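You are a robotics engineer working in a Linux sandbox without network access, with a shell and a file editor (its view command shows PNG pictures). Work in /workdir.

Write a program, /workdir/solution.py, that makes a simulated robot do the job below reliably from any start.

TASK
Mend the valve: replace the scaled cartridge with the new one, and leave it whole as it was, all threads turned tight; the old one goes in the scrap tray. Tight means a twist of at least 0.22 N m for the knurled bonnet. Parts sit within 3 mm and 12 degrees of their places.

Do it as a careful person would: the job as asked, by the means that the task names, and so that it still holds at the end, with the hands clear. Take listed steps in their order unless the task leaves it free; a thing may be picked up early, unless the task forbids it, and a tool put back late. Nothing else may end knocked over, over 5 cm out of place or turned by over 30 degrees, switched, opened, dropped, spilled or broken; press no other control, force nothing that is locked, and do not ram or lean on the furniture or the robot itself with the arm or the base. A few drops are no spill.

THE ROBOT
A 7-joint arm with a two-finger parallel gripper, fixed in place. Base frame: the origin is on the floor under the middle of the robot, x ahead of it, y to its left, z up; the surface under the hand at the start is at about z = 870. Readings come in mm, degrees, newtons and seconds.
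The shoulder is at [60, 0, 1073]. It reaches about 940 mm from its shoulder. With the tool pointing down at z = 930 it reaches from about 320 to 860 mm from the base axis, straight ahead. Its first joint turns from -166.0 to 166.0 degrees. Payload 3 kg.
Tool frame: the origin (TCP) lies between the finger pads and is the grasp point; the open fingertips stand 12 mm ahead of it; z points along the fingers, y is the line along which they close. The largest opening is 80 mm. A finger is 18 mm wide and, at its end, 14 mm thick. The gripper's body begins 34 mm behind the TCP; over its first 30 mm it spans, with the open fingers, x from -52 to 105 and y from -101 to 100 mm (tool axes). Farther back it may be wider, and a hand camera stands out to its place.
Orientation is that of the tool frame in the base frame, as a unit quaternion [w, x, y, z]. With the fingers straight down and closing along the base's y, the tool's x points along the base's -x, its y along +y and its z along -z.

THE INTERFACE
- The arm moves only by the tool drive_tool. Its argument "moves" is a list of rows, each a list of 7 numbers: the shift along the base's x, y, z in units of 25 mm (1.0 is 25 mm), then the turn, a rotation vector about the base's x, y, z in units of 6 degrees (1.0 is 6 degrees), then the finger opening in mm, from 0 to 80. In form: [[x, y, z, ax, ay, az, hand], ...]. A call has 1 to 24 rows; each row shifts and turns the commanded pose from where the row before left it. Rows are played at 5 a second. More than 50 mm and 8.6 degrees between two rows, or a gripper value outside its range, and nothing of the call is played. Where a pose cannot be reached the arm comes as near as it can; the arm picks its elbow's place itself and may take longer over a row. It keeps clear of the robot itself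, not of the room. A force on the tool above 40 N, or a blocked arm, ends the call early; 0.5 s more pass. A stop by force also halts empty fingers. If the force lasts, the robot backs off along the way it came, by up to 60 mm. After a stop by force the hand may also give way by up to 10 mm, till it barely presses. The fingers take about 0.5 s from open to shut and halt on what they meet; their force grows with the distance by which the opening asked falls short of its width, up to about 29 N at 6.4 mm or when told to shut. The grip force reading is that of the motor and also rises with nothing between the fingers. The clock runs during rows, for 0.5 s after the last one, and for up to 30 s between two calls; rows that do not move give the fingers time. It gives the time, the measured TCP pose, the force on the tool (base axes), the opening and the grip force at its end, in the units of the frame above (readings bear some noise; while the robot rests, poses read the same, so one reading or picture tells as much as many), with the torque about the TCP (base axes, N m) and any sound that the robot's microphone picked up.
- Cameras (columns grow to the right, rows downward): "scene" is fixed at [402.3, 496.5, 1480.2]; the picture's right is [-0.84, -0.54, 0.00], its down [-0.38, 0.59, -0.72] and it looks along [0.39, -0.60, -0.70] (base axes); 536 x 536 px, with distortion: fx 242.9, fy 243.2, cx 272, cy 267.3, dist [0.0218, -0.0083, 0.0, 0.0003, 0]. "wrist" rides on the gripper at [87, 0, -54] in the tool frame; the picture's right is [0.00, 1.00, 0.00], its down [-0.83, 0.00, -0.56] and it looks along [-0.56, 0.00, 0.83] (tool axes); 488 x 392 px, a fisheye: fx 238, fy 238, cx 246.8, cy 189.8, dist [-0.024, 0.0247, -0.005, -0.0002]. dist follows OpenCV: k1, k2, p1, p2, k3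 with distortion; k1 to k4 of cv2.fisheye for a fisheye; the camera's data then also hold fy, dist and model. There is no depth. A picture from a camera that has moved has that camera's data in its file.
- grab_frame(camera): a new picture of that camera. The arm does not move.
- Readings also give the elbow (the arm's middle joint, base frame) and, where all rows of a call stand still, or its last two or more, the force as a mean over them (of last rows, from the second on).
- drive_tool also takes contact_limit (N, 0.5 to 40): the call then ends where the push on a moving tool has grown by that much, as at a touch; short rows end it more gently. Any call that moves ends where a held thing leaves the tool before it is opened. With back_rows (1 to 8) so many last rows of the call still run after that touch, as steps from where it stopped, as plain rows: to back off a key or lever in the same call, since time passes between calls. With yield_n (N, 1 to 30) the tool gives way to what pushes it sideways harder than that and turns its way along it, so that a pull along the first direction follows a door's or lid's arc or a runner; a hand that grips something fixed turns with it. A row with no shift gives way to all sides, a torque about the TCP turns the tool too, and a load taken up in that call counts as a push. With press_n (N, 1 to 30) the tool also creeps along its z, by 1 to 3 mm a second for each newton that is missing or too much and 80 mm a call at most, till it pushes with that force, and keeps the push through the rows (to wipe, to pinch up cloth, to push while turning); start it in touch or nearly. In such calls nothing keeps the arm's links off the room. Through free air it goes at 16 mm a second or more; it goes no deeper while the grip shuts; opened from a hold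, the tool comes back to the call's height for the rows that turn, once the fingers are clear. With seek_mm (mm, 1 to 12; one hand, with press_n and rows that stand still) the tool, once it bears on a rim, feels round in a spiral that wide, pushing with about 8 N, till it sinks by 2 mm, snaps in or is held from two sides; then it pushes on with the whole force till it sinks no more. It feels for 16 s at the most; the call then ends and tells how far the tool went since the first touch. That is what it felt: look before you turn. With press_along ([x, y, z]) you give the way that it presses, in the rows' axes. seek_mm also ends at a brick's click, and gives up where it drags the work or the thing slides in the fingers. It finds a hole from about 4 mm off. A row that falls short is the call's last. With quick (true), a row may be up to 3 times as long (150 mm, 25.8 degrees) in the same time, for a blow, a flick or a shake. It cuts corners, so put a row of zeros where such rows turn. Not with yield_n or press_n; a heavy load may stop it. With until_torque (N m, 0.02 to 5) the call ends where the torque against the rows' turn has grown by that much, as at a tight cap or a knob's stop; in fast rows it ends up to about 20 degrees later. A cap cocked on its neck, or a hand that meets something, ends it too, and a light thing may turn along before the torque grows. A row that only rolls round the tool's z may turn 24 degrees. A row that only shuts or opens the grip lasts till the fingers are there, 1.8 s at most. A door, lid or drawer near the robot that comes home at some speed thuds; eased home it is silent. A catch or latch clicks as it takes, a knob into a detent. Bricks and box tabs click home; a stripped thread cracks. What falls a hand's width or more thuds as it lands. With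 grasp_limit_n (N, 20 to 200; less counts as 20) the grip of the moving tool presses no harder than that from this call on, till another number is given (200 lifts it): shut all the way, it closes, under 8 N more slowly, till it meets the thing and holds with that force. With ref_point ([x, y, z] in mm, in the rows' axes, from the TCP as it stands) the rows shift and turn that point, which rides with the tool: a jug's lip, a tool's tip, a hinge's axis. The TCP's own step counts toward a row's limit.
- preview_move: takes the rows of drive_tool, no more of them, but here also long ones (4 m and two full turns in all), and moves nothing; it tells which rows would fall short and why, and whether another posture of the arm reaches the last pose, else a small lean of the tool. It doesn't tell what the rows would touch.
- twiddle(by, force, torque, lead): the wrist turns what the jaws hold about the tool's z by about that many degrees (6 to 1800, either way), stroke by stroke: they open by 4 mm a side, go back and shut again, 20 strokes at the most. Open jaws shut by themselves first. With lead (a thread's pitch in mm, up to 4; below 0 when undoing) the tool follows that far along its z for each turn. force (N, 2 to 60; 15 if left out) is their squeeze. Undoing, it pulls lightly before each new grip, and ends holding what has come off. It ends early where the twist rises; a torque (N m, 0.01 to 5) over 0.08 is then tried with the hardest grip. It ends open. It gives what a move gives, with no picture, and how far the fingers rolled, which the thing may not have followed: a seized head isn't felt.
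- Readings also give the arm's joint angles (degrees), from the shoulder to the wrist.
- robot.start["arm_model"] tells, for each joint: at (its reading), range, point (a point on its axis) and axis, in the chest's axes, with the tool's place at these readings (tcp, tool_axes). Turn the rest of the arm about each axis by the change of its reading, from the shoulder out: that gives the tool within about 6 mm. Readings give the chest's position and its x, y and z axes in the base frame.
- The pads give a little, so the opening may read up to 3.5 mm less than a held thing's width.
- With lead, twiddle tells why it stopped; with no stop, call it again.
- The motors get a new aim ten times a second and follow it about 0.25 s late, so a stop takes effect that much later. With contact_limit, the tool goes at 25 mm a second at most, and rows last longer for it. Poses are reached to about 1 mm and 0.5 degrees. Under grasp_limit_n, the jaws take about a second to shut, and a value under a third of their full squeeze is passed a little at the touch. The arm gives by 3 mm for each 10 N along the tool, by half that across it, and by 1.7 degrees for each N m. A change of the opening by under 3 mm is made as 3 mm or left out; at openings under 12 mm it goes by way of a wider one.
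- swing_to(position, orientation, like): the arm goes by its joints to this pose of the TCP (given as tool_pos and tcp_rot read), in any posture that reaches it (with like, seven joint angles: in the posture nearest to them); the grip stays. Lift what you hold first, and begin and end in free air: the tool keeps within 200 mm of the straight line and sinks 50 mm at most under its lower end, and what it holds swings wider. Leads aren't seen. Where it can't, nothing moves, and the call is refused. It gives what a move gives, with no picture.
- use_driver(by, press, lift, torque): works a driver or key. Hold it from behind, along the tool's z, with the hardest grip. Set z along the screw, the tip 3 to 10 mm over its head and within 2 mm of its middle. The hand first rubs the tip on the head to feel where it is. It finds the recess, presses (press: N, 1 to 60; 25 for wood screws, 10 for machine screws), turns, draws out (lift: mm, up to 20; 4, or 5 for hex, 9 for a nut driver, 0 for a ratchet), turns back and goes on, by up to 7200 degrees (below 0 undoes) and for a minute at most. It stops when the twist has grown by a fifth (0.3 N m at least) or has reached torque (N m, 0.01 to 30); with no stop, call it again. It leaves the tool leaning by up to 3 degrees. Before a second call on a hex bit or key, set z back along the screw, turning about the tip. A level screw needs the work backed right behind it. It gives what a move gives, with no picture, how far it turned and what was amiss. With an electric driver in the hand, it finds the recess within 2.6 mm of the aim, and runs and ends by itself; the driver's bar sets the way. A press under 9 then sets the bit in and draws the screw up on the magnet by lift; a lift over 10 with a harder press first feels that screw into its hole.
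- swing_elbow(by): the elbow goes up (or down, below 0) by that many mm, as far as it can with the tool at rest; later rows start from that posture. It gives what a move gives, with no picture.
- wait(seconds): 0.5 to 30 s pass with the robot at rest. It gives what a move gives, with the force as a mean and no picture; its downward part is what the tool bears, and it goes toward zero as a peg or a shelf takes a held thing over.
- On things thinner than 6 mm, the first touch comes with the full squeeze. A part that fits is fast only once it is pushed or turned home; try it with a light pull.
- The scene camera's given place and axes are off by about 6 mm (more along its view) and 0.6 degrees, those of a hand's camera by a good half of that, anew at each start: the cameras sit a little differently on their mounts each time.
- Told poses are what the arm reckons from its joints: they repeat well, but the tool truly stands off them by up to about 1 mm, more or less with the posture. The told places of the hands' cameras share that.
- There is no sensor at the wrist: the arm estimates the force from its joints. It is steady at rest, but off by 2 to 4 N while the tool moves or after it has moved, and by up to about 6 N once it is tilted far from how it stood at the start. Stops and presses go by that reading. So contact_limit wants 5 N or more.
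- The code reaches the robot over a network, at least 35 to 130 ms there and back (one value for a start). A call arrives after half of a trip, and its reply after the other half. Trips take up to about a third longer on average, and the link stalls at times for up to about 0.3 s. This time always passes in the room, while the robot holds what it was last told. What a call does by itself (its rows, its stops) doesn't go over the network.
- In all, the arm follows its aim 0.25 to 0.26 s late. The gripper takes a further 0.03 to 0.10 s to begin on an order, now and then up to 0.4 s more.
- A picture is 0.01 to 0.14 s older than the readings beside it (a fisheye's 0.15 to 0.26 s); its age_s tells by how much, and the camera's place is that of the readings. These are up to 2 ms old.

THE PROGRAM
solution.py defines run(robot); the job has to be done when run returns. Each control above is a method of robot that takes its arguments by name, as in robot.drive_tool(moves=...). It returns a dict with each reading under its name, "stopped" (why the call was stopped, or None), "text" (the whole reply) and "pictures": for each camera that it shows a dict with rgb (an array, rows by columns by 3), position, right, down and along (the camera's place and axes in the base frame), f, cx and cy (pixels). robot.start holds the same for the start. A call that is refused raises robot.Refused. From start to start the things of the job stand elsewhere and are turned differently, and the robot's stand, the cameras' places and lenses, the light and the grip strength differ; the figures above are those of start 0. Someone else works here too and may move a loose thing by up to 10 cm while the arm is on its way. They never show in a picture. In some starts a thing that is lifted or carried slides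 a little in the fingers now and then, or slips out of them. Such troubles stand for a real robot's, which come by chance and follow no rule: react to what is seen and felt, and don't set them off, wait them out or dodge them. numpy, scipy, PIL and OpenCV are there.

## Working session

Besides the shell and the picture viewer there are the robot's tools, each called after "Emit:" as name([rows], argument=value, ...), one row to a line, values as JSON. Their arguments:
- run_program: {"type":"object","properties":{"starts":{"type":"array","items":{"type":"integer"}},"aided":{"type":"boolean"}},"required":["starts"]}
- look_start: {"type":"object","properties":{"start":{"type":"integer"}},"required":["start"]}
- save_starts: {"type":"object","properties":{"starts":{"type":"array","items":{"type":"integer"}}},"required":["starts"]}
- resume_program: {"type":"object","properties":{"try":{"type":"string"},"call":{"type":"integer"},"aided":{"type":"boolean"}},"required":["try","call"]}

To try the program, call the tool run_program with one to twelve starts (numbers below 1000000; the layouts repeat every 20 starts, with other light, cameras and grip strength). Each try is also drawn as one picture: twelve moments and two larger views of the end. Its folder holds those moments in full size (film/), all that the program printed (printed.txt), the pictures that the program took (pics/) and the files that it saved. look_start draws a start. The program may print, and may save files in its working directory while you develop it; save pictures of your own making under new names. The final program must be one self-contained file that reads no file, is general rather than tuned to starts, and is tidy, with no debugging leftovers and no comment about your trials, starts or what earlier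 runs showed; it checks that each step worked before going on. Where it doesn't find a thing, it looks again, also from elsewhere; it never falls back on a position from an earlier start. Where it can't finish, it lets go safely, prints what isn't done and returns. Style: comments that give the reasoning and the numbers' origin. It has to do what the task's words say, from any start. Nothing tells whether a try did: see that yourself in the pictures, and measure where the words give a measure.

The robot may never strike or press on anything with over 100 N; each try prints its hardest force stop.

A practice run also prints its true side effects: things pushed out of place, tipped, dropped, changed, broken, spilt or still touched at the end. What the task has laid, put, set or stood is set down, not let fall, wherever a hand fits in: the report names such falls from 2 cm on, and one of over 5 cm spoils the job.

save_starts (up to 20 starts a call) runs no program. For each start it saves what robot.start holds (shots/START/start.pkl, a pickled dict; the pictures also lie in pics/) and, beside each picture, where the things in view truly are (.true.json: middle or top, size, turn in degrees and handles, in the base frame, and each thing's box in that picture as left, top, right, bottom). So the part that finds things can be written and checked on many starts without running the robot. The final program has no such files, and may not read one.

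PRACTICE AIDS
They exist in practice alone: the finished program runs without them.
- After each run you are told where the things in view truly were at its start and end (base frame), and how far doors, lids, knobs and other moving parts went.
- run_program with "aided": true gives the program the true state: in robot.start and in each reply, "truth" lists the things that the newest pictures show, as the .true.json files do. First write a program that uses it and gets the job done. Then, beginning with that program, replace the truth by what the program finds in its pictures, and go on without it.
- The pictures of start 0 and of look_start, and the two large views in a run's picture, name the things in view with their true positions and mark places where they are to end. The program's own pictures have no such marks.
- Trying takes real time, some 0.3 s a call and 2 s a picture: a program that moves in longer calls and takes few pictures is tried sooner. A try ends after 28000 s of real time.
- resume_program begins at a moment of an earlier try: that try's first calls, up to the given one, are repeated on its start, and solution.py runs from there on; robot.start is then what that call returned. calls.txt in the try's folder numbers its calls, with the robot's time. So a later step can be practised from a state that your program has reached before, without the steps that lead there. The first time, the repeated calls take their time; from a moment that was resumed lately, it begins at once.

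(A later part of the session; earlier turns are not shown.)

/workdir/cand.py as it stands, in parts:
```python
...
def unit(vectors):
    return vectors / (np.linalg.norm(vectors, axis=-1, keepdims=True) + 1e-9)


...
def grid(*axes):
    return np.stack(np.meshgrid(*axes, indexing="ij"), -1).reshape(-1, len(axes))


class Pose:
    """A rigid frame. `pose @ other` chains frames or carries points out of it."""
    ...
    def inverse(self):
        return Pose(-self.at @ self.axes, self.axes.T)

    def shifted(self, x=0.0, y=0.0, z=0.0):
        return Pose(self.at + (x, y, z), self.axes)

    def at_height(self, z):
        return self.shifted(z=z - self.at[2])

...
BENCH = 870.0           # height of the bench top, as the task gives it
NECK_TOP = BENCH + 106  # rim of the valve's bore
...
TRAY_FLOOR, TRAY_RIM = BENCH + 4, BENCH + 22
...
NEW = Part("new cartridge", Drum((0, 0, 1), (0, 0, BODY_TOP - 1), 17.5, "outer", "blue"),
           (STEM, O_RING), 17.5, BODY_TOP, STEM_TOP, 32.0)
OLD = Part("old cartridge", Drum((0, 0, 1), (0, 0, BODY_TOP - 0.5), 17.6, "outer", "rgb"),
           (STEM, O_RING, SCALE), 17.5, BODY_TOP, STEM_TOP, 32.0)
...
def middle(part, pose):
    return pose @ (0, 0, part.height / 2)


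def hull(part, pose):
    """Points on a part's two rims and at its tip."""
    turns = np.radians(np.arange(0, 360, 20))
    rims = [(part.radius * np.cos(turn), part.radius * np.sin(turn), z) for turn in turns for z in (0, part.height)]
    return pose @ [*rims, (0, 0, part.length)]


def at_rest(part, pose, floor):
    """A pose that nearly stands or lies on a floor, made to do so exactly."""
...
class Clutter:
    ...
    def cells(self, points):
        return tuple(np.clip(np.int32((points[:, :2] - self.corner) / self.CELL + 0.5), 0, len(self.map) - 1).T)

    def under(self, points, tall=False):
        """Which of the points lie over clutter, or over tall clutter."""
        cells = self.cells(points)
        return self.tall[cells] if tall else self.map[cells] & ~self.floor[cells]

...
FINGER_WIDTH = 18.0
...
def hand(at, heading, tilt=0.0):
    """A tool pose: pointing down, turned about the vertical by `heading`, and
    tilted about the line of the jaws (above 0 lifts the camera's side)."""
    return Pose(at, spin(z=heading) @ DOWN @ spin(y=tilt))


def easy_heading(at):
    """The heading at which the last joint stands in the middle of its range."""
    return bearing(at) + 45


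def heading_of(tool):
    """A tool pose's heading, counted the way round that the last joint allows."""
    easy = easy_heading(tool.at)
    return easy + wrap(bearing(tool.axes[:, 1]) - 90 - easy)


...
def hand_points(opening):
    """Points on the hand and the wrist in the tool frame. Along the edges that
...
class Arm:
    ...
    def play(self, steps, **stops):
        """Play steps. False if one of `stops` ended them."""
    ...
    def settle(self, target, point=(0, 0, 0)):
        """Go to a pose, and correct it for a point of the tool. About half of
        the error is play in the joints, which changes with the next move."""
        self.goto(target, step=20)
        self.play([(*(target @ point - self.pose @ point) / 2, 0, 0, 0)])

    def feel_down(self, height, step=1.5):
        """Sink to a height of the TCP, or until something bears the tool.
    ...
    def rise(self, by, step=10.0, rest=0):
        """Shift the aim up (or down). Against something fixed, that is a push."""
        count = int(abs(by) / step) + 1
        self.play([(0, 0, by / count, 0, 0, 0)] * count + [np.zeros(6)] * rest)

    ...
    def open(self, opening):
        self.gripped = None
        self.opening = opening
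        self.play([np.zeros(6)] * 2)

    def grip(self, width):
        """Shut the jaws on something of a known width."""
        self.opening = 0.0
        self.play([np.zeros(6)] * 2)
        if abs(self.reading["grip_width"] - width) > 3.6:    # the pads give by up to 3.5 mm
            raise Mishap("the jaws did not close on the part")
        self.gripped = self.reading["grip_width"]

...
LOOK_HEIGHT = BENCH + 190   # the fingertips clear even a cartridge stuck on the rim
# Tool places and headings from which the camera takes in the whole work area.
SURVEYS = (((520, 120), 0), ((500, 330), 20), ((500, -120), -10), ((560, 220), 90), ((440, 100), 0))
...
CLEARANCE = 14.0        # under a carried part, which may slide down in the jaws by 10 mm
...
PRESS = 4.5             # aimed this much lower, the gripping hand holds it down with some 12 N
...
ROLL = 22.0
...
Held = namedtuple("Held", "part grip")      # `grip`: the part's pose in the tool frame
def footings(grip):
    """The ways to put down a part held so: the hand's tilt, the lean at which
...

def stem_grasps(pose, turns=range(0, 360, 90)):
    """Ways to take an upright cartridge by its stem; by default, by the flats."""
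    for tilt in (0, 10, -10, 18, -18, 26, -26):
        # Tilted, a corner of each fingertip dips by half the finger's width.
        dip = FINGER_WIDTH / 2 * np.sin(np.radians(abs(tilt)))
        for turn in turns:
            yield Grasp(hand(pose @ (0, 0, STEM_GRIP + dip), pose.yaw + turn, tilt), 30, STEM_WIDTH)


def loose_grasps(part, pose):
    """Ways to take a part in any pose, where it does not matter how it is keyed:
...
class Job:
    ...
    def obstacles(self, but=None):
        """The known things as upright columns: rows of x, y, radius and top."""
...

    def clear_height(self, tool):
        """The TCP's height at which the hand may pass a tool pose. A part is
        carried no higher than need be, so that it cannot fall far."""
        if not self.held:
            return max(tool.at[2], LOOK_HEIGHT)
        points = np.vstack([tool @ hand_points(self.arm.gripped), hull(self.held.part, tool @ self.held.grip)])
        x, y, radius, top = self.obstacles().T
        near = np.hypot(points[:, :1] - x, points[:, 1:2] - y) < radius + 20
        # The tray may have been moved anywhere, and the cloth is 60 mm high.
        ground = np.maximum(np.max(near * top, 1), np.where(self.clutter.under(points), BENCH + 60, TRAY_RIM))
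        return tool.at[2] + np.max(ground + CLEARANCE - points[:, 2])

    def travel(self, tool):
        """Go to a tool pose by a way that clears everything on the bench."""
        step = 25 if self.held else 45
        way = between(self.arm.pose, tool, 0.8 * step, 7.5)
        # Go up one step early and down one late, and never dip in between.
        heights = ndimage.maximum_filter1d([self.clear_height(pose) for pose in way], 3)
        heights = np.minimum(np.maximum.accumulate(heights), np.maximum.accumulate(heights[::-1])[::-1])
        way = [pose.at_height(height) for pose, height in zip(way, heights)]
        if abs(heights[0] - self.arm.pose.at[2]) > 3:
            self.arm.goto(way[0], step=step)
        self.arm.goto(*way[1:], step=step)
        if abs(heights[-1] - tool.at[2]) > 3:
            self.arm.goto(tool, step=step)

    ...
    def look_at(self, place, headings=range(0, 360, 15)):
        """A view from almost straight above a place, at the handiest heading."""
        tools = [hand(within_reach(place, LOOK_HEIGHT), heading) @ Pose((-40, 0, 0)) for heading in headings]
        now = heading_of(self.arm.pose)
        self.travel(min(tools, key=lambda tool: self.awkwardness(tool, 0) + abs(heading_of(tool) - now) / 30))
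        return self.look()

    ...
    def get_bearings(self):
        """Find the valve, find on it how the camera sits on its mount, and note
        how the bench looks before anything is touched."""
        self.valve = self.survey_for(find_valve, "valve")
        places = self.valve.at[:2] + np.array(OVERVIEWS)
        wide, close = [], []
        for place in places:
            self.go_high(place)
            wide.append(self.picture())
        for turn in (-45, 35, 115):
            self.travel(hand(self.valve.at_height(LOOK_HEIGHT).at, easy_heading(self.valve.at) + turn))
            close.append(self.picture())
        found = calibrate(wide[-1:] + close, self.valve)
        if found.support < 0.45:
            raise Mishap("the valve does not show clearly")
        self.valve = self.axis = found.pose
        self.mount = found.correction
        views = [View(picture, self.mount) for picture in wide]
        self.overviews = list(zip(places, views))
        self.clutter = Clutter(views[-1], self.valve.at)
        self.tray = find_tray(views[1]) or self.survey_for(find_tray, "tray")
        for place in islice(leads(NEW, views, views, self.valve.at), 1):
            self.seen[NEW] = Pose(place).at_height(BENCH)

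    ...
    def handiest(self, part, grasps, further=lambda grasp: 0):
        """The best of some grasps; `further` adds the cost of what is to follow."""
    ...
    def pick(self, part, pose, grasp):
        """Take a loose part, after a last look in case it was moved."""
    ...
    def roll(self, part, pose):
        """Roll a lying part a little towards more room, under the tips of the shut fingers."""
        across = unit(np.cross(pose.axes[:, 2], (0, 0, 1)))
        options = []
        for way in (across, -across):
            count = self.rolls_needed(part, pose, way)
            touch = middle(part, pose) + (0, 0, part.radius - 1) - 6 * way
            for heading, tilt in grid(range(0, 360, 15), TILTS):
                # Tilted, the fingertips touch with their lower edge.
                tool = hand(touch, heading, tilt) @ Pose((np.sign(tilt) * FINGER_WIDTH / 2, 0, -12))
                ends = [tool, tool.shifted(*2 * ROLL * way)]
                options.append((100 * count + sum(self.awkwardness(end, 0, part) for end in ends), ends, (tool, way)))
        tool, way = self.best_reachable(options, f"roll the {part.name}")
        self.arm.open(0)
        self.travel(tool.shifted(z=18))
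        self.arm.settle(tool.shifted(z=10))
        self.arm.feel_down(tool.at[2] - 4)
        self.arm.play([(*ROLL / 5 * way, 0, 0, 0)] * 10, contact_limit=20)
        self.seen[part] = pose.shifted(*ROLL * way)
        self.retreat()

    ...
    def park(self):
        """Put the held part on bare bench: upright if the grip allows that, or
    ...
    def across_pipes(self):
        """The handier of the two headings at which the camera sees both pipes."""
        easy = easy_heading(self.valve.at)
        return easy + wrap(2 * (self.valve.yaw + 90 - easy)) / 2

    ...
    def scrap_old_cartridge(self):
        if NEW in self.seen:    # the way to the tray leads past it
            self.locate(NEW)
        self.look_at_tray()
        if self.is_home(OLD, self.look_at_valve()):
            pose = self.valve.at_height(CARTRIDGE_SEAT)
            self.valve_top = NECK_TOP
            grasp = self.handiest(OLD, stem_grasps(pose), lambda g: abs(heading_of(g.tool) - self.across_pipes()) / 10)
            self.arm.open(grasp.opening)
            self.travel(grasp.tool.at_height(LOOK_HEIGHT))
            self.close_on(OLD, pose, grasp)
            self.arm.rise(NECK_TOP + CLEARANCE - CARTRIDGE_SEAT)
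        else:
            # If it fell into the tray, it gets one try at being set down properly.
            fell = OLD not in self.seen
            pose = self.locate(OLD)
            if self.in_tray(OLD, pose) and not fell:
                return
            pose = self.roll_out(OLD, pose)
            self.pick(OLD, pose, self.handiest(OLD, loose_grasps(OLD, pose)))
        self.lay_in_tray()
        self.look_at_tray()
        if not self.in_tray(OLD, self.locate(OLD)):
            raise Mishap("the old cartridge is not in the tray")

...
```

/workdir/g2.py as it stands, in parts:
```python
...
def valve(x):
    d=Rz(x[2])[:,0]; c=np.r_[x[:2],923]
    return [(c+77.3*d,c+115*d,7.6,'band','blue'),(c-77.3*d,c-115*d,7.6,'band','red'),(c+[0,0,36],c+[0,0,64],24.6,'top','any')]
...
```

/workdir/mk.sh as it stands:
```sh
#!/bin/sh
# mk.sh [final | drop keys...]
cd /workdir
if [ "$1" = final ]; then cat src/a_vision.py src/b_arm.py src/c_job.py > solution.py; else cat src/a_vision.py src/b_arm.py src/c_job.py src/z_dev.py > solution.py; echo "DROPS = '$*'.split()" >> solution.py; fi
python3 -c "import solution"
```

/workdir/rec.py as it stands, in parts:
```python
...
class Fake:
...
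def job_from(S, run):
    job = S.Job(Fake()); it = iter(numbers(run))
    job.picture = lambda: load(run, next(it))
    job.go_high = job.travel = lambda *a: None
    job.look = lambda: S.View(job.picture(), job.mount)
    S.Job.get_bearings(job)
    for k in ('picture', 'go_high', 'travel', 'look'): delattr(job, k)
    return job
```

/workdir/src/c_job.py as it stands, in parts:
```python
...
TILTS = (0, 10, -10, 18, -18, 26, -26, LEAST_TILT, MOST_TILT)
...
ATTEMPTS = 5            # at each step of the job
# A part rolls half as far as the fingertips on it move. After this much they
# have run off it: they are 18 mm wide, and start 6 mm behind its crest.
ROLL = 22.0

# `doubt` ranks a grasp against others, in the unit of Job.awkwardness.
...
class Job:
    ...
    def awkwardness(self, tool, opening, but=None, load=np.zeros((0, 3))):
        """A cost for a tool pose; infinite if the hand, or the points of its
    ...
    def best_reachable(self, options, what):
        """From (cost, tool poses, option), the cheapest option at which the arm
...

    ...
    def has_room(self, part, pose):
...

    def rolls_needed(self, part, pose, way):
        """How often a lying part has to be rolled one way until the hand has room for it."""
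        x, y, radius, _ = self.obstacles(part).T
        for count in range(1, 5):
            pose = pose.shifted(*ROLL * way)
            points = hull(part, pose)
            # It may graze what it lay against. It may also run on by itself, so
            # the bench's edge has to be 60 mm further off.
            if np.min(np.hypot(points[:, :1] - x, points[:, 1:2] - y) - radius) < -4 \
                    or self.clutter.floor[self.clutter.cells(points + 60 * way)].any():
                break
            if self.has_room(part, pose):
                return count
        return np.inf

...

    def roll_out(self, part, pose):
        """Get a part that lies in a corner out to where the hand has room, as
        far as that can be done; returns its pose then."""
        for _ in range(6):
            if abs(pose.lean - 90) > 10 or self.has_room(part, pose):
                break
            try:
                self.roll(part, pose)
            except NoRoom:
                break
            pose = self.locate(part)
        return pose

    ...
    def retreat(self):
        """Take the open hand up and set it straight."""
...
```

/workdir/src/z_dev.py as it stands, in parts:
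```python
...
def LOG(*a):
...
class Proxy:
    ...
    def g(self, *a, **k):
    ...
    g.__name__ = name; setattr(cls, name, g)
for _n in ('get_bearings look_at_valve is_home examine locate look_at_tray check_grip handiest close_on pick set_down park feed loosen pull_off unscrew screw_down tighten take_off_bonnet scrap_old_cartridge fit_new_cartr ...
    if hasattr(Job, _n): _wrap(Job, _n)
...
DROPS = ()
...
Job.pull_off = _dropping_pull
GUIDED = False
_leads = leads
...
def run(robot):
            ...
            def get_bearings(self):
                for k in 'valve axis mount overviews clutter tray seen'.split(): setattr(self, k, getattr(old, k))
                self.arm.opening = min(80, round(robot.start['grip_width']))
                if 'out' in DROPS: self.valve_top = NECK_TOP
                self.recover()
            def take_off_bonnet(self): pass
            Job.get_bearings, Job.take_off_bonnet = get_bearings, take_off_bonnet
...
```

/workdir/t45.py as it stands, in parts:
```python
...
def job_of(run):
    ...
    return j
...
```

```bash
cd /workdir && python3 - <<'EOF'
p='src/c_job.py'; s=open(p).read()
old=s[s.index('    def clear_height(self, tool):'):s.index('    def travel(self, tool):')]
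new='''    def clear_height(self, tool):
        """The TCP's height at which the hand may pass a tool pose. A part is
        carried no higher than need be, so that it cannot fall far."""
        points = tool @ hand_points(self.arm.reading["grip_width"])
        over_tall = tool.at[2] + TALL - points[self.clutter.under(points, tall=True), 2].min(initial=np.inf)
        if not self.held:
            return max(tool.at[2], LOOK_HEIGHT, over_tall)
        points = np.vstack([points, hull(self.held.part, tool @ self.held.grip)])
        x, y, radius, top = self.obstacles().T
        near = np.hypot(points[:, :1] - x, points[:, 1:2] - y) < radius + 20
        # The tray may have been moved anywhere, and the cloth is 60 mm high.
        ground = np.maximum(np.max(near * top, 1), np.where(self.clutter.under(points), BENCH + 60, TRAY_RIM))
        return max(tool.at[2] + np.max(ground + CLEARANCE - points[:, 2]), over_tall)

'''
s=s.replace(old,new)
s=s.replace('''# Tool places and headings from which''','''TALL = BENCH + 258          # just over the lamp, the tallest thing in reach
# Tool places and headings from which''')
s=s.replace('''            self.travel(hand(self.valve.at_height(LOOK_HEIGHT).at, easy_heading(self.valve.at) + turn))
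''','''            tool = hand(self.valve.at_height(LOOK_HEIGHT).at, easy_heading(self.valve.at) + turn)
            self.arm.goto(tool.at_height(self.arm.pose.at[2]), tool)
''')
s=s.replace('''        self.arm.feel_down(tool.at[2] - 4)
        self.arm.play([(*ROLL / 5 * way, 0, 0, 0)] * 10, contact_limit=20)
''','''        self.arm.feel_down(tool.at[2] - 3)
        self.arm.rise(-PRESS)       # enough to take a cartridge over its lug
        self.arm.play([(*ROLL / 5 * way, 0, 0, 0)] * 10, contact_limit=20)
''')
s=s.replace('''                ends = [tool, tool.shifted(*2 * ROLL * way)]
''','''                ends = [tool, tool.shifted(*2 * ROLL * way).shifted(z=-PRESS)]
''')
s=s.replace('''def stem_grasps(pose''','''def suits_tray(grip):
    """Whether a cartridge held so can be put into the tray: upright, or lying if
    it is held by its ends. Across a lying one, the jaws are wider than the tray."""
    return abs(grip.axes[1, 2]) > 0.8 or any(rest == 0 for _, rest, _ in footings(grip))


def stem_grasps(pose''')
s=s.replace('''            self.pick(OLD, pose, self.handiest(OLD, loose_grasps(OLD, pose)))
''','''            # A grasp that does not suit the tray means a detour by a bare place on the bench.
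            grasp = self.handiest(OLD, loose_grasps(OLD, pose), lambda g: 0 if suits_tray(g.tool.inverse() @ pose) else 200)
            self.pick(OLD, pose, grasp)
''')
open(p,'w').write(s)
EOF
cat src/a_vision.py src/b_arm.py src/c_job.py > cand.py && cat > t49.py <<'EOF'
from t45 import *
import cv2
ims=[]
for run in J:
    j=job_of(run); j.valve_top=S.CARTRIDGE_SEAT+S.STEM_TOP
    class A(S.Arm):
        cur=None
        pose=property(lambda s:s.cur)
        def goto(s,*t,step=0): s.cur=t[-1]; s.log+=t
        def reaches(s,*t): return True
    res=[]
    for dh in (60,107):
        a=j.arm=A(rec.Fake()); a.log=[]; a.reading=dict(grip_width=50); a.gripped=50
        a.cur=S.hand(j.valve.at_height(S.BONNET_SEAT+8+5+19).at,S.easy_heading(j.valve.at)+dh)
        j.held=S.Held(S.BONNET,S.Pose((0,0,19),S.DOWN)); j.seen.pop(S.BONNET,None)
        got=[]; j.set_down=got.append; j.park(); tool=got[0]; j.travel(tool.shifted(z=18))
        top1=max(p.at[2] for p in a.log)
        pose=S.at_rest(S.BONNET,tool@j.held.grip,S.BENCH); j.seen[S.BONNET]=pose; j.held=None
        a.cur=S.hand(j.valve.at_height(S.LOOK_HEIGHT).at,j.across_pipes()); a.log=[]; j.look=lambda:None
        j.look_at(pose.at); g=j.handiest(S.BONNET,S.loose_grasps(S.BONNET,pose)); j.travel(g.tool.shifted(z=55)); top2=max(p.at[2] for p in a.log)
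        a.cur=g.tool.shifted(z=8); a.log=[]; j.held=S.Held(S.BONNET,g.tool.inverse()@pose); del j.seen[S.BONNET]
        j.travel(S.hand(j.valve.at_height(j.valve_top+14+19).at,j.across_pipes())); top3=max(p.at[2] for p in a.log)
        res.append((np.round(tool.at[:2]-j.valve.at[:2]).tolist(),round(S.heading_of(tool)),round(top1),round(top2),round(top3)))
    print(run,res,flush=True)
    c=j.clutter; im=np.full(c.map.shape+(3,),255,np.uint8); im[c.map]=(150,150,150); im[c.floor]=(255,200,150); im[c.tall]=(im[c.tall]*np.array([.5,.5,1])).astype(np.uint8)
    px=lambda p:tuple(int(v) for v in ((np.array(p[:2])-c.corner)/4)[::-1])
    h=j.valve.at[:2]+(153,-320); cv2.line(im,px(h+85*np.array([.64,.77])),px(h-85*np.array([.64,.77])),(0,160,0),2)
    cv2.circle(im,px(tool.at),28,(255,0,0),1); cv2.circle(im,px(j.valve.at),6,(0,0,0),1)
    ims.append(im)
cv2.imwrite('/tmp/tall.png',np.vstack([np.hstack(ims[i:i+5]) for i in range(0,20,5)]))
EOF
timeout 570 python3 t49.py
```

```text
039_start210 [([88.0, -128.0], 90, 1036, 1060, 1036), ([88.0, -128.0], 90, 1036, 1060, 1036)]
039_start211 [([88.0, -128.0], 90, 1036, 1060, 1036), ([88.0, -128.0], 90, 1036, 1060, 1036)]
039_start212 [([52.0, -164.0], -30, 1036, 1094, 1036), ([52.0, -164.0], -30, 1036, 1094, 1036)]
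039_start213 [([52.0, -164.0], -30, 1036, 1094, 1036), ([52.0, -164.0], -30, 1036, 1094, 1036)]
039_start214 [([52.0, -164.0], -30, 1036, 1094, 1036), ([52.0, -164.0], -30, 1036, 1094, 1036)]
039_start215 [([52.0, -164.0], -30, 1036, 1094, 1036), ([52.0, -164.0], -30, 1036, 1094, 1036)]
039_start216 [([92.0, -128.0], 90, 1036, 1060, 1036), ([92.0, -128.0], 90, 1036, 1060, 1036)]
039_start217 [([60.0, -164.0], -30, 1036, 1094, 1036), ([60.0, -164.0], -30, 1036, 1094, 1036)]
039_start218 [([52.0, -164.0], -30, 1036, 1094, 1036), ([52.0, -164.0], -30, 1036, 1094, 1036)]
039_start219 [([88.0, -128.0], 90, 1036, 1060, 1036), ([88.0, -128.0], 90, 1036, 1060, 1036)]
040_start220 [([-76.0, 256.0], 60, 1036, 1060, 1036), ([-76.0, 256.0], 180, 1036, 1060, 1036)]
040_start221 [([92.0, -128.0], 90, 1036, 1060, 1036), ([92.0, -128.0], 90, 1036, 1060, 1036)]
040_start222 [([84.0, -164.0], -45, 1036, 1094, 1036), ([84.0, -164.0], -45, 1094, 1094, 1036)]
040_start223 [([88.0, -164.0], -45, 1036, 1094, 1036), ([88.0, -164.0], -45, 1094, 1094, 1036)]
040_start224 [([88.0, -128.0], 90, 1036, 1060, 1036), ([88.0, -128.0], 90, 1036, 1060, 1036)]
040_start225 [([124.0, -124.0], -45, 1036, 1094, 1036), ([124.0, -124.0], -45, 1036, 1094, 1036)]
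040_start226 [([44.0, -152.0], 90, 1036, 1060, 1040), ([44.0, -152.0], 135, 1036, 1060, 1040)]
040_start227 [([52.0, -164.0], -30, 1036, 1094, 1036), ([52.0, -164.0], -30, 1036, 1094, 1036)]
040_start228 [([88.0, -128.0], 90, 1036, 1060, 1036), ([88.0, -128.0], 90, 1036, 1060, 1036)]
040_start229 [([84.0, -164.0], -45, 1036, 1094, 1036), ([84.0, -164.0], -45, 1094, 1094, 1036)]
```

View /tmp/tall.png

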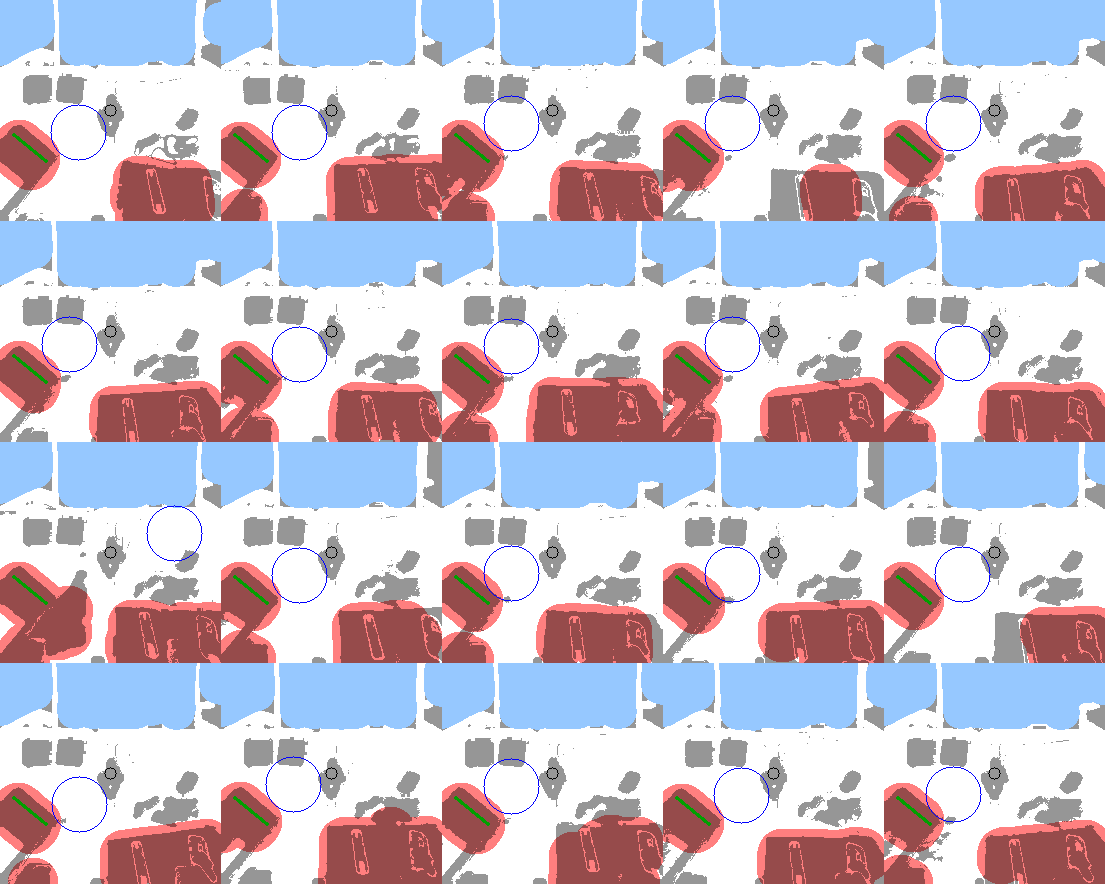

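```bash
cd /workdir && python3 - <<'EOF'
p='src/z_dev.py'; s=open(p).read()
s=s.replace("""                if 'out' in DROPS: self.valve_top = NECK_TOP
""","""                if 'out' in DROPS: self.valve_top = NECK_TOP
                if 'fitted' in DROPS: del self.seen[NEW]
""")
open(p,'w').write(s)
EOF
./mk.sh R=040_start224 fitted nobonnet; sed -n '328,338p' /tmp/l.txt | cut -c1-90; awk '$2>470 && $2<495' runs/041_start224/calls.txt
cat > sm.sh <<'EOF'
#!/bin/sh
# sm.sh run : short summary of a dev log
grep -v "fit find" runs/$1/log.txt | grep -E '^(>>|<<|!!|DROP)' | grep -E 'DROP|!!|<< locate|<< handiest|<< rolls_needed [0-9]|>> set_down|>> (scrap|fit_new|put_on|take_off)' | sed 's/, /,/g' | cut -c1-${2:-110}
EOF
cat > rl.sh <<'EOF'
#!/bin/sh
# rl.sh run : the strokes of each roll
grep -v "fit find" runs/$1/log.txt | awk '/>> roll /,/(<<|!!) roll /' | grep -E ' (10r conta|1r ) |^<< roll ' | sed -E 's/, /,/g; s/K\[[^ ]* //; s/ V\[[^ ]*//; s/stopped in row/STOP/; s/: the .*//' | cut -c1-150
EOF
chmod +x sm.sh rl.sh
```

```text
#155 t487.9 14r  [656.3, 265.2, 1060.0] h90.5 l0.0 F [-0.2, 0.6, -1.5] Mz -0.11 w 30.4 K[7
#156 PIC 56 K[744,97,884]-39/0 S[575,290,888]-105/90 N[655,226,972]-90/0 V[656,225,920]-90
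<< look_at_valve . valve <[656.7, 226.2, 870.0] yaw -180.0 lean 0.0>
>> is_home new cartridge .
<< height_on_valve new cartridge 1.30
<< is_home . 
<< fit_new_cartridge None 
>> scrap_old_cartridge
>> look_at_tray
#157 t491.4 14r  [584.6, 437.6, 1060.8] h-0.8 l0.4 F [0.2, 0.5, -2.6] Mz -0.11 w 30.4 K[74
#158 PIC 57 K[744,97,884]-39/0 S[575,290,888]-105/90 N[655,226,972]-90/0 V[656,225,920]-90
249 470.3 s drive_tool
250 470.4 s grab_frame
251 471.6 s drive_tool
252 472.3 s drive_tool
253 477.7 s drive_tool
254 479.1 s drive_tool
255 480.5 s drive_tool
256 481.9 s drive_tool
257 483.3 s drive_tool
258 484.5 s drive_tool
259 487.9 s drive_tool
260 488.0 s grab_frame
261 491.4 s drive_tool
262 491.6 s grab_frame
```

Emit:
resume_program(try="041_start224", call=260, aided=true)

```text
start 224: the program crashed; ended at 488 s after 0 calls; force stops 0; side effects: wj scaled was dropped, not set down; picture: runs/042_start224/film.png
truly, at the start (base frame, mm): new cartridge middle [609.0, 330.0, 900.0], turned -98.0 degrees; knurled bonnet middle [655.0, 225.0, 973.0], turned -90.0 degrees; scaled cartridge middle [654.0, 225.0, 972.0], turned -90.0 degrees; tray top [545.0, 438.0, 874.0], turned -91.0 degrees; stone sample middle [571.0, -62.0, 878.0], turned -90.0 degrees; flood light head middle [808.0, -95.0, 1023.0], turned to 0.0 degrees (shut 0.0, open 60.0); stone sample middle [570.0, 69.0, 878.0], turned -96.0 degrees; hammer middle [770.0, -350.0, 886.0], turned -175.0 degrees
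truly, at the end (base frame, mm): new cartridge middle [655.0, 226.0, 972.0], turned -90.0 degrees; knurled bonnet middle [744.0, 97.0, 884.0], turned -39.0 degrees; scaled cartridge middle [575.0, 290.0, 888.0], turned -105.0 degrees; tray top [545.0, 438.0, 874.0], turned -91.0 degrees; shower valve middle [656.0, 225.0, 920.0], turned -90.0 degrees; canvas drop cloth middle [767.0, 445.0, 891.0], its own corners [[745.0, 453.0, 872.0], [823.0, 321.0, 871.0], [761.0, 394.0, 928.0], [662.0, 581.0, 872.0]], 17% lying open; scrap tray middle [545.0, 438.0, 881.0], turned -91.0 degrees; stone sample middle [570.0, 69.0, 878.0], turned -96.0 degrees; island cabinet drawer middle [681.0, 450.0, 740.0], slid to 0.0 (shut 0.0, open 400.0); stone sample middle [571.0, -62.0, 878.0], turned -90.0 degrees; shower valve leaflet middle [994.0, 432.0, 1003.0], turned -92.0 degrees; flood light head middle [808.0, -95.0, 1023.0], turned to 0.0 degrees (shut 0.0, open 60.0)
truly, parts that move: flood light head turns from 0 (shut) to 60 (open) degrees: 0 at the start, 0 to 0 on the way, 0 at the end; island cabinet drawer slides from 0 (shut) to 400 (open) mm: 0 at the start, 0 to 0 on the way, 0 at the end; drawer cabinet drawer slides from 0 (shut) to 400 (open) mm: 0 at the start, 0 to 0 on the way, 0 at the end
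Traceback (most recent call last):
  File "solution.py", line 1700, in run
    old = rec.job_from(S, m[2:])
  File "/workdir/rec.py", line 27, in job_from
    S.Job.get_bearings(job)
    ~~~~~~~~~~~~~~~~~~^^^^^
  File "solution.py", line 1612, in g
    try: r = f(self, *a, **k)
             ~^^^^^^^^^^^^^^^
  File "solution.py", line 982, in get_bearings
    self.arm.goto(tool.at_height(self.arm.pose.at[2]), tool)
    ~~~~~~~~~~~~~^^^^^^^^^^^^^^^^^^^^^^^^^^^^^^^^^^^^^^^^^^^
  File "solution.py", line 1646, in _dropping_goto
    key = j.held and (j.held.part.name[0] + ('2' if j.held.part is BONNET and j.unscrewed == THREAD else ''))
          ^^^^^^
AttributeError: 'NoneType' object has no attribute 'held'
```

```bash
cd /workdir && r=$(ls runs | tail -1); echo $r; ./sm.sh $r; ./rl.sh $r
```

```text
042_start224
```

```bash
cd /workdir && sed -i 's/    job.go_high = job.travel = lambda \*a: None/    job.go_high = job.travel = job.arm.goto = lambda *a: None/' rec.py && ./mk.sh R=040_start224 fitted nobonnet
```

```text
(no output)
```

Emit:
resume_program(try="041_start224", call=260, aided=true)

```text
start 224: the program ran to its end; ended at 777 s after 120 calls; force stops 0; side effects: none; picture: runs/043_start224/film.png
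truly, at the start (base frame, mm): new cartridge middle [609.0, 330.0, 900.0], turned -98.0 degrees; knurled bonnet middle [655.0, 225.0, 973.0], turned -90.0 degrees; scaled cartridge middle [654.0, 225.0, 972.0], turned -90.0 degrees; tray top [545.0, 438.0, 874.0], turned -91.0 degrees; stone sample middle [571.0, -62.0, 878.0], turned -90.0 degrees; flood light head middle [808.0, -95.0, 1023.0], turned to 0.0 degrees (shut 0.0, open 60.0); stone sample middle [570.0, 69.0, 878.0], turned -96.0 degrees; hammer middle [770.0, -350.0, 886.0], turned -175.0 degrees
truly, at the end (base frame, mm): new cartridge middle [655.0, 226.0, 972.0], turned -90.0 degrees; knurled bonnet middle [744.0, 97.0, 884.0], turned -39.0 degrees; scaled cartridge middle [546.0, 441.0, 891.0], turned 0.0 degrees; tray top [545.0, 440.0, 874.0], turned -90.0 degrees; shower valve middle [656.0, 225.0, 920.0], turned -90.0 degrees; canvas drop cloth middle [767.0, 445.0, 891.0], its own corners [[745.0, 453.0, 872.0], [823.0, 321.0, 871.0], [761.0, 394.0, 928.0], [662.0, 581.0, 872.0]], 17% lying open; scrap tray middle [545.0, 440.0, 881.0], turned -90.0 degrees; stone sample middle [570.0, 69.0, 878.0], turned -96.0 degrees; flood light head middle [808.0, -95.0, 1023.0], turned to 0.0 degrees (shut 0.0, open 60.0)
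truly, parts that move: flood light head turns from 0 (shut) to 60 (open) degrees: 0 at the start, 0 to 0 on the way, 0 at the end; island cabinet drawer slides from 0 (shut) to 400 (open) mm: 0 at the start, 0 to 0 on the way, 0 at the end; drawer cabinet drawer slides from 0 (shut) to 400 (open) mm: 0 at the start, 0 to 0 on the way, 0 at the end
The valve is mended.
```

```bash
cd /workdir && r=$(ls runs | tail -1); echo $r; ./sm.sh $r; ./rl.sh $r
```

```text
043_start224
>> scrap_old_cartridge
<< locate <[545.9,297.3,887.5] yaw -15.2 lean 90.0> 
<< rolls_needed 2 
<< locate <[551.6,316.5,887.5] yaw -13.3 lean 90.0> 
<< rolls_needed 1 
<< locate <[561.8,358.0,887.5] yaw -15.4 lean 90.0> 
<< handiest Grasp<[591.2,349.9,889.0] yaw -105.4 lean 162.0> h 75 
>> set_down <[542.3,440.7,901.6] yaw 180.0 lean 180.0>
<< locate <[545.3,471.3,891.5] yaw -89.7 lean 90.0> 
>> fit_new_cartridge
#48 t619.0 1r  [565.8,283.6,928.5] h105.3 l26.0 F [-1.2,-0.2,-1.7] Mz -0.02 w 0.0 S[575,290,888]-105/90 N[655,226,972]-90/0 
#51 t623.7 1r  [566.0,283.8,919.4] h105.4 l25.8 F [-2.2,1.1,8.6] Mz 0.12 w 0.0 S[574,290,888]-105/90 N[655,226,972]-90/0 
#52 t626.3 10r conta [577.7,325.3,916.9] h105.3 l25.8 F [-1.9,0.6,2.2] Mz 0.04 w 0.0 S[581,311,886]75/90 N[655,226,972]-90/0 
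<< roll None 
#69 t669.4 1r  [571.0,306.1,926.1] h105.0 l0.1 F [1.0,0.4,-0.9] Mz 0.0 w 0.0 S[580,310,886]75/90 N[655,226,972]-90/0 
#72 t674.0 1r  [571.0,306.4,916.8] h105.0 l0.2 F [-2.2,2.1,6.3] Mz -0.18 w 0.0 S[581,310,886]75/90 N[655,226,972]-90/0 
#73 t676.6 10r conta [582.0,348.6,917.0] h105.0 l0.3 F [0.0,-1.1,6.8] Mz -0.11 w 0.0 S[592,351,886]75/90 N[655,226,972]-90/0 
<< roll None 
```

```bash
cd /workdir && python3 - <<'EOF'
p='src/c_job.py'; s=open(p).read()
a=s.index('    def rolls_needed(self'); b=s.index('    def roll_out(self')
s=s[:a]+'''    def way_to_room(self, part, pose, way):
        """How far a lying part has to go one way until the hand has room for it,
        with up to 20 mm to spare. Infinite if something stops it before that."""
        x, y, radius, _ = self.obstacles(part).T
        roomy = []
        for distance in range(10, 111, 10):
            there = pose.shifted(*distance * way)
            points = hull(part, there)
            # It may graze what it lay against. It may also run on by itself, so
            # the bench's edge has to be 60 mm further off.
            if len(roomy) == 3 or np.min(np.hypot(points[:, :1] - x, points[:, 1:2] - y) - radius) < -4 \\
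                    or self.clutter.floor[self.clutter.cells(points + 60 * way)].any():
                break
            if self.has_room(part, there):
                roomy.append(distance)
        return max(roomy, default=np.inf)

    def roll(self, part, pose):
        """Roll a lying part towards more room, under the tips of the shut fingers."""
        across = unit(np.cross(pose.axes[:, 2], (0, 0, 1)))
        options = []
        for way in (across, -across):
            distance = self.way_to_room(part, pose, way)
            stroke = way * min(distance, LONGEST_ROLL)
            touch = middle(part, pose) + (0, 0, part.radius - 1) - 6 * way
            for heading, tilt in grid(range(0, 360, 15), TILTS):
                # Tilted, the fingertips touch with their lower edge.
                tool = hand(touch, heading, tilt) @ Pose((np.sign(tilt) * FINGER_WIDTH / 2, 0, -12))
                ends = [tool, tool.shifted(*stroke).shifted(z=-PRESS)]
                cost = 4 * distance + sum(self.awkwardness(end, 0, part) for end in ends)
                options.append((cost, ends, (tool, stroke)))
        tool, stroke = self.best_reachable(options, f"roll the {part.name}")
        self.arm.open(0)
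        self.travel(tool.shifted(z=18))
        self.arm.settle(tool.shifted(z=10))
        self.arm.feel_down(tool.at[2] - 3)
        self.arm.rise(-PRESS)
        self.arm.play([(*stroke / 10, 0, 0, 0)] * 10, contact_limit=20)
        # It rolls half as far as the fingers go, but slides along once its lug is down.
        self.seen[part] = pose.shifted(*0.75 * stroke)
        self.retreat()

'''+s[b:]
s=s.replace('''# A part rolls half as far as the fingertips on it move. After this much they
# have run off it: they are 18 mm wide, and start 6 mm behind its crest.
ROLL = 22.0
''','''LONGEST_ROLL = 44.0     # fingertips that start 6 mm behind a lying part's crest run off it after this
''')
open(p,'w').write(s)

p='src/z_dev.py'; s=open(p).read()
s=s.replace("roll roll_out rolls_needed'","roll roll_out way_to_room'")
s=s.replace('''GUIDED = False''','''def _plant(self, key):
    m = next((m for m in _todo if m[0] == 'P' and m[1] == key), None)
    if not m: return
    _todo.remove(m); part, grip = self.held
    where = m[2:] or _rng.choice(['block', 'tray'])
    for _ in range(3000):
        if where == 'tray': at = self.tray @ (_rng.choice([-1, 1]) * _rng.uniform(10, 35), _rng.uniform(-5, 5), _rng.uniform(25, 40))
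        else:
            side = np.sign((self.valve.inverse() @ self.tray.at)[1])
            at = self.valve @ (_rng.uniform(-60, 90), side * _rng.uniform(70, 85), _rng.uniform(25, 50))
        tool = hand((0, 0, 0), _rng.uniform(0, 360), _rng.uniform(45, 55)); pts = hull(part, tool @ grip)
        shift = at - (*(tool @ grip @ (0, 0, 21))[:2], pts[:, 2].min()); tool = tool.shifted(*shift)
        if self.awkwardness(tool, 35, part, pts + shift) < 200 and self.arm.reaches(tool.at_height(LOOK_HEIGHT), tool): break
    else: return
    self.travel(tool); LOG('DROP', m, where); print('DROP', m, where)
    self.arm.reading = self.robot.drive_tool(moves=[[0, 0, 0, 0, 0, 0, self.arm.gripped + 22]] * 8); self.arm.play([np.zeros(6)] * 4)
_lay, _bring = Job.lay_in_tray, Job.bring_over_valve
def _lay2(self): _plant(self, 'o'); return _lay(self)
def _bring2(self, yaw): _plant(self, self.held.part.name[0]); return _bring(self, yaw)
Job.lay_in_tray, Job.bring_over_valve = _lay2, _bring2
GUIDED = False''')
open(p,'w').write(s)
EOF
sed -i 's/<< rolls_needed \[0-9\]/<< way_to_room [0-9]/' sm.sh; ./mk.sh Potray Pnblock nobonnet
```

```text
(no output)
```

Emit:
run_program(starts=[1,2,5,10,14,17], aided=true)

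```text
start 1: the program ran to its end; ended at 634 s after 360 calls; force stops 0; side effects: none; picture: runs/044_start1/film.png
truly, at the start (base frame, mm): new cartridge middle [628.0, 366.0, 900.0], turned -61.0 degrees; knurled bonnet middle [605.0, 175.0, 973.0], turned -90.0 degrees; scaled cartridge middle [604.0, 175.0, 972.0], turned -90.0 degrees; tray top [504.0, 424.0, 874.0], turned -82.0 degrees; stone sample middle [520.0, 20.0, 878.0], turned -96.0 degrees; stone sample middle [521.0, -112.0, 878.0], turned -90.0 degrees; shower valve middle [605.0, 175.0, 920.0], turned -90.0 degrees; flood light head middle [758.0, -144.0, 1023.0], turned to 0.0 degrees (shut 0.0, open 60.0)
truly, at the end (base frame, mm): new cartridge middle [604.0, 175.0, 972.0], turned -89.0 degrees; knurled bonnet middle [693.0, 46.0, 884.0], turned -35.0 degrees; scaled cartridge middle [514.0, 426.0, 904.0], turned -138.0 degrees; tray top [502.0, 423.0, 874.0], turned -81.0 degrees; shower valve middle [605.0, 175.0, 920.0], turned -90.0 degrees; canvas drop cloth middle [717.0, 395.0, 891.0], its own corners [[694.0, 403.0, 872.0], [772.0, 271.0, 871.0], [711.0, 345.0, 928.0], [612.0, 531.0, 872.0]], 17% lying open; stone sample middle [520.0, 20.0, 878.0], turned -96.0 degrees; scrap tray middle [502.0, 423.0, 881.0], turned -81.0 degrees; flood light head middle [758.0, -144.0, 1023.0], turned to 0.0 degrees (shut 0.0, open 60.0)
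truly, parts that move: flood light head turns from 0 (shut) to 60 (open) degrees: 0 at the start, 0 to 0 on the way, 0 at the end; island cabinet drawer slides from 0 (shut) to 400 (open) mm: 0 at the start, 0 to 0 on the way, 0 at the end; drawer cabinet drawer slides from 0 (shut) to 400 (open) mm: 0 at the start, 0 to 0 on the way, 0 at the end; flood light switch turns from 0 (shut) to 50 (open) degrees: -0 at the start, -0 to -0 on the way, -0 at the end
DROP Potray tray
Trouble: the part slipped out of the fingers.
Trouble: there is no room for the hand to reach into the tray.
DROP Pnblock block
Trouble: the part slipped out of the fingers.
The valve is mended.

start 2: the program ran to its end; ended at 476 s after 273 calls; force stops 0; side effects: none; picture: runs/044_start2/film.png
truly, at the start (base frame, mm): new cartridge middle [530.0, 326.0, 900.0], turned 5.0 degrees; knurled bonnet middle [605.0, 225.0, 973.0], turned -90.0 degrees; scaled cartridge middle [604.0, 225.0, 972.0], turned -90.0 degrees; tray top [508.0, 466.0, 874.0], turned -84.0 degrees
truly, at the end (base frame, mm): new cartridge middle [604.0, 226.0, 972.0], turned -90.0 degrees; knurled bonnet middle [693.0, 97.0, 884.0], turned -40.0 degrees; scaled cartridge middle [497.0, 453.0, 894.0], turned -52.0 degrees; tray top [507.0, 466.0, 874.0], turned -84.0 degrees; shower valve middle [605.0, 226.0, 920.0], turned -90.0 degrees; canvas drop cloth middle [718.0, 445.0, 890.0], its own corners [[694.0, 453.0, 872.0], [773.0, 321.0, 871.0], [719.0, 400.0, 927.0], [612.0, 580.0, 872.0]], 17% lying open; stone sample middle [520.0, 69.0, 878.0], turned -96.0 degrees; scrap tray middle [507.0, 466.0, 881.0], turned -84.0 degrees; flood light head middle [758.0, -95.0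, 1023.0], turned to 0.0 degrees (shut 0.0, open 60.0); shower valve leaflet middle [938.0, 405.0, 1003.0], turned -93.0 degrees
truly, parts that move: flood light head turns from 0 (shut) to 60 (open) degrees: 0 at the start, 0 to 0 on the way, 0 at the end; island cabinet drawer slides from 0 (shut) to 400 (open) mm: 0 at the start, 0 to 0 on the way, 0 at the end; drawer cabinet drawer slides from 0 (shut) to 400 (open) mm: 0 at the start, 0 to 0 on the way, 0 at the end
DROP Potray tray
Trouble: the part slipped out of the fingers.
Trouble: the old cartridge has moved.
DROP Pnblock block
Trouble: the part slipped out of the fingers.
The valve is mended.

start 5: the program ran to its end; ended at 823 s after 477 calls; force stops 0; side effects: none; picture: runs/044_start5/film.png
truly, at the start (base frame, mm): new cartridge middle [531.0, 319.0, 900.0], turned -159.0 degrees; knurled bonnet middle [605.0, 225.0, 973.0], turned -90.0 degrees; scaled cartridge middle [604.0, 225.0, 972.0], turned -90.0 degrees; tray top [520.0, 462.0, 874.0], turned -112.0 degrees; scrap tray middle [520.0, 462.0, 881.0], turned -112.0 degrees; shower valve middle [605.0, 225.0, 920.0], turned -90.0 degrees; stone sample middle [520.0, 70.0, 878.0], turned -96.0 degrees
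truly, at the end (base frame, mm): new cartridge middle [604.0, 226.0, 972.0], turned -90.0 degrees; knurled bonnet middle [656.0, 61.0, 884.0], turned -160.0 degrees; scaled cartridge middle [561.0, 410.0, 890.0], turned -40.0 degrees; tray top [562.0, 438.0, 874.0], turned -107.0 degrees; shower valve middle [605.0, 225.0, 920.0], turned -90.0 degrees; scrap tray middle [562.0, 438.0, 881.0], turned -107.0 degrees; canvas drop cloth middle [717.0, 445.0, 891.0], its own corners [[694.0, 453.0, 872.0], [772.0, 321.0, 871.0], [710.0, 395.0, 929.0], [612.0, 581.0, 872.0]], 17% lying open; stone sample middle [519.0, 70.0, 878.0], turned -96.0 degrees; flood light head middle [758.0, -94.0, 1023.0], turned to 0.0 degrees (shut 0.0, open 60.0)
truly, parts that move: flood light head turns from 0 (shut) to 60 (open) degrees: 0 at the start, 0 to 0 on the way, 0 at the end; island cabinet drawer slides from 0 (shut) to 400 (open) mm: 0 at the start, 0 to 0 on the way, 0 at the end; drawer cabinet drawer slides from 0 (shut) to 400 (open) mm: 0 at the start, 0 to 0 on the way, 0 at the end; flood light switch turns from 0 (shut) to 50 (open) degrees: -0 at the start, -0 to -0 on the way, -0 at the end
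DROP Potray tray
Trouble: the part slipped out of the fingers.
Trouble: the fingers met something at the old cartridge.
DROP Pnblock block
Trouble: the part slipped out of the fingers.
Trouble: the valve does not show clearly.
Trouble: the new cartridge has moved.
Trouble: the part slipped out of the fingers.
The valve is mended.

start 10: the program ran to its end; ended at 656 s after 350 calls; force stops 0; side effects: none; picture: runs/044_start10/film.png
truly, at the start (base frame, mm): new cartridge middle [509.0, 346.0, 900.0], turned -10.0 degrees; knurled bonnet middle [605.0, 225.0, 973.0], turned -90.0 degrees; scaled cartridge middle [604.0, 225.0, 972.0], turned -90.0 degrees; tray top [530.0, 459.0, 874.0], turned -78.0 degrees; shower valve middle [605.0, 225.0, 920.0], turned -90.0 degrees; stone sample middle [520.0, 69.0, 878.0], turned -96.0 degrees; scrap tray middle [530.0, 459.0, 881.0], turned -78.0 degrees; stone sample middle [521.0, -62.0, 878.0], turned -90.0 degrees
truly, at the end (base frame, mm): new cartridge middle [603.0, 227.0, 972.0], turned -89.0 degrees; knurled bonnet middle [692.0, 97.0, 884.0], turned -40.0 degrees; scaled cartridge middle [513.0, 483.0, 891.0], turned -122.0 degrees; tray top [528.0, 462.0, 874.0], turned -78.0 degrees; shower valve middle [604.0, 226.0, 920.0], turned -90.0 degrees; canvas drop cloth middle [717.0, 445.0, 889.0], its own corners [[695.0, 453.0, 871.0], [774.0, 322.0, 871.0], [710.0, 393.0, 919.0], [612.0, 581.0, 872.0]], 17% lying open; scrap tray middle [528.0, 462.0, 881.0], turned -78.0 degrees; stone sample middle [520.0, 69.0, 878.0], turned -96.0 degrees; flood light head middle [758.0, -95.0, 1023.0], turned to 0.0 degrees (shut 0.0, open 60.0)
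truly, parts that move: flood light head turns from 0 (shut) to 60 (open) degrees: 0 at the start, 0 to 0 on the way, 0 at the end; island cabinet drawer slides from 0 (shut) to 400 (open) mm: 0 at the start, 0 to 0 on the way, 0 at the end; drawer cabinet drawer slides from 0 (shut) to 400 (open) mm: 0 at the start, 0 to 0 on the way, 0 at the end; flood light switch turns from 0 (shut) to 50 (open) degrees: -0 at the start, -0 to -0 on the way, -0 at the end
DROP Potray tray
Trouble: the part slipped out of the fingers.
Trouble: the jaws did not close on the part.
DROP Pnblock block
Trouble: the part slipped out of the fingers.
The valve is mended.

start 14: the program ran to its end; ended at 548 s after 307 calls; force stops 0; side effects: none; picture: runs/044_start14/film.png
truly, at the start (base frame, mm): new cartridge middle [455.0, 262.0, 900.0], turned -157.0 degrees; knurled bonnet middle [555.0, 175.0, 973.0], turned -90.0 degrees; scaled cartridge middle [554.0, 175.0, 972.0], turned -90.0 degrees; tray top [465.0, 422.0, 874.0], turned -99.0 degrees; shower valve middle [555.0, 175.0, 920.0], turned -90.0 degrees; scrap tray middle [465.0, 422.0, 881.0], turned -99.0 degrees; stone sample middle [470.0, 19.0, 878.0], turned -96.0 degrees
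truly, at the end (base frame, mm): new cartridge middle [553.0, 174.0, 972.0], turned -91.0 degrees; knurled bonnet middle [720.0, 67.0, 884.0], turned 6.0 degrees; scaled cartridge middle [449.0, 448.0, 903.0], turned -29.0 degrees; tray top [464.0, 422.0, 874.0], turned -98.0 degrees; shower valve middle [555.0, 175.0, 920.0], turned -90.0 degrees; canvas drop cloth middle [667.0, 395.0, 890.0], its own corners [[644.0, 403.0, 872.0], [723.0, 271.0, 871.0], [659.0, 344.0, 922.0], [562.0, 531.0, 872.0]], 17% lying open; stone sample middle [470.0, 19.0, 878.0], turned -96.0 degrees; scrap tray middle [464.0, 422.0, 881.0], turned -98.0 degrees; flood light head middle [708.0, -145.0, 1023.0], turned to 0.0 degrees (shut 0.0, open 60.0); shower valve leaflet middle [895.0, 351.0, 1003.0], turned -85.0 degrees
truly, parts that move: flood light head turns from 0 (shut) to 60 (open) degrees: 0 at the start, 0 to 0 on the way, 0 at the end; island cabinet drawer slides from 0 (shut) to 400 (open) mm: 0 at the start, 0 to 0 on the way, 0 at the end; drawer cabinet drawer slides from 0 (shut) to 400 (open) mm: 0 at the start, 0 to 0 on the way, 0 at the end
DROP Potray tray
Trouble: the part slipped out of the fingers.
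Trouble: there is no room for the hand to take the old cartridge.
DROP Pnblock block
Trouble: the part slipped out of the fingers.
Trouble: the new cartridge has moved.
Trouble: the new cartridge has moved.
The valve is mended.

start 17: the program ran to its end; ended at 690 s after 355 calls; force stops 0; side effects: none; picture: runs/044_start17/film.png
truly, at the start (base frame, mm): new cartridge middle [455.0, 311.0, 900.0], turned -81.0 degrees; knurled bonnet middle [555.0, 225.0, 973.0], turned -90.0 degrees; scaled cartridge middle [554.0, 225.0, 972.0], turned -90.0 degrees; tray top [552.0, 361.0, 874.0], turned -88.0 degrees; scrap tray middle [552.0, 361.0, 881.0], turned -88.0 degrees; shower valve middle [555.0, 225.0, 920.0], turned -90.0 degrees; stone sample middle [470.0, 70.0, 878.0], turned -96.0 degrees
truly, at the end (base frame, mm): new cartridge middle [537.0, 346.0, 893.0], turned -173.0 degrees; knurled bonnet middle [648.0, 98.0, 884.0], turned -42.0 degrees; scaled cartridge middle [553.0, 395.0, 891.0], turned -149.0 degrees; tray top [548.0, 361.0, 874.0], turned -87.0 degrees; shower valve middle [556.0, 226.0, 920.0], turned -90.0 degrees; scrap tray middle [548.0, 361.0, 881.0], turned -87.0 degrees; canvas drop cloth middle [667.0, 445.0, 891.0], its own corners [[644.0, 453.0, 872.0], [722.0, 321.0, 871.0], [661.0, 395.0, 928.0], [562.0, 581.0, 872.0]], 17% lying open; shower valve leaflet middle [865.0, 378.0, 1003.0], turned -91.0 degrees; stone sample middle [470.0, 70.0, 878.0], turned -96.0 degrees
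truly, parts that move: flood light head turns from 0 (shut) to 60 (open) degrees: 0 at the start, 0 to 0 on the way, 0 at the end; island cabinet drawer slides from 0 (shut) to 400 (open) mm: 0 at the start, 0 to 0 on the way, 0 at the end; drawer cabinet drawer slides from 0 (shut) to 400 (open) mm: 0 at the start, 0 to 0 on the way, 0 at the end
DROP Potray tray
Trouble: the part slipped out of the fingers.
Trouble: there is no room for the hand to reach into the tray.
DROP Pnblock block
Trouble: the part slipped out of the fingers.
Trouble: there is no room for the hand to take the new cartridge.
Trouble: there is no room for the hand to take the new cartridge.
Trouble: there is no room for the hand to take the new cartridge.
Trouble: there is no room for the hand to take the new cartridge.
Not done: fit the new cartridge; screw the bonnet on tight.
```

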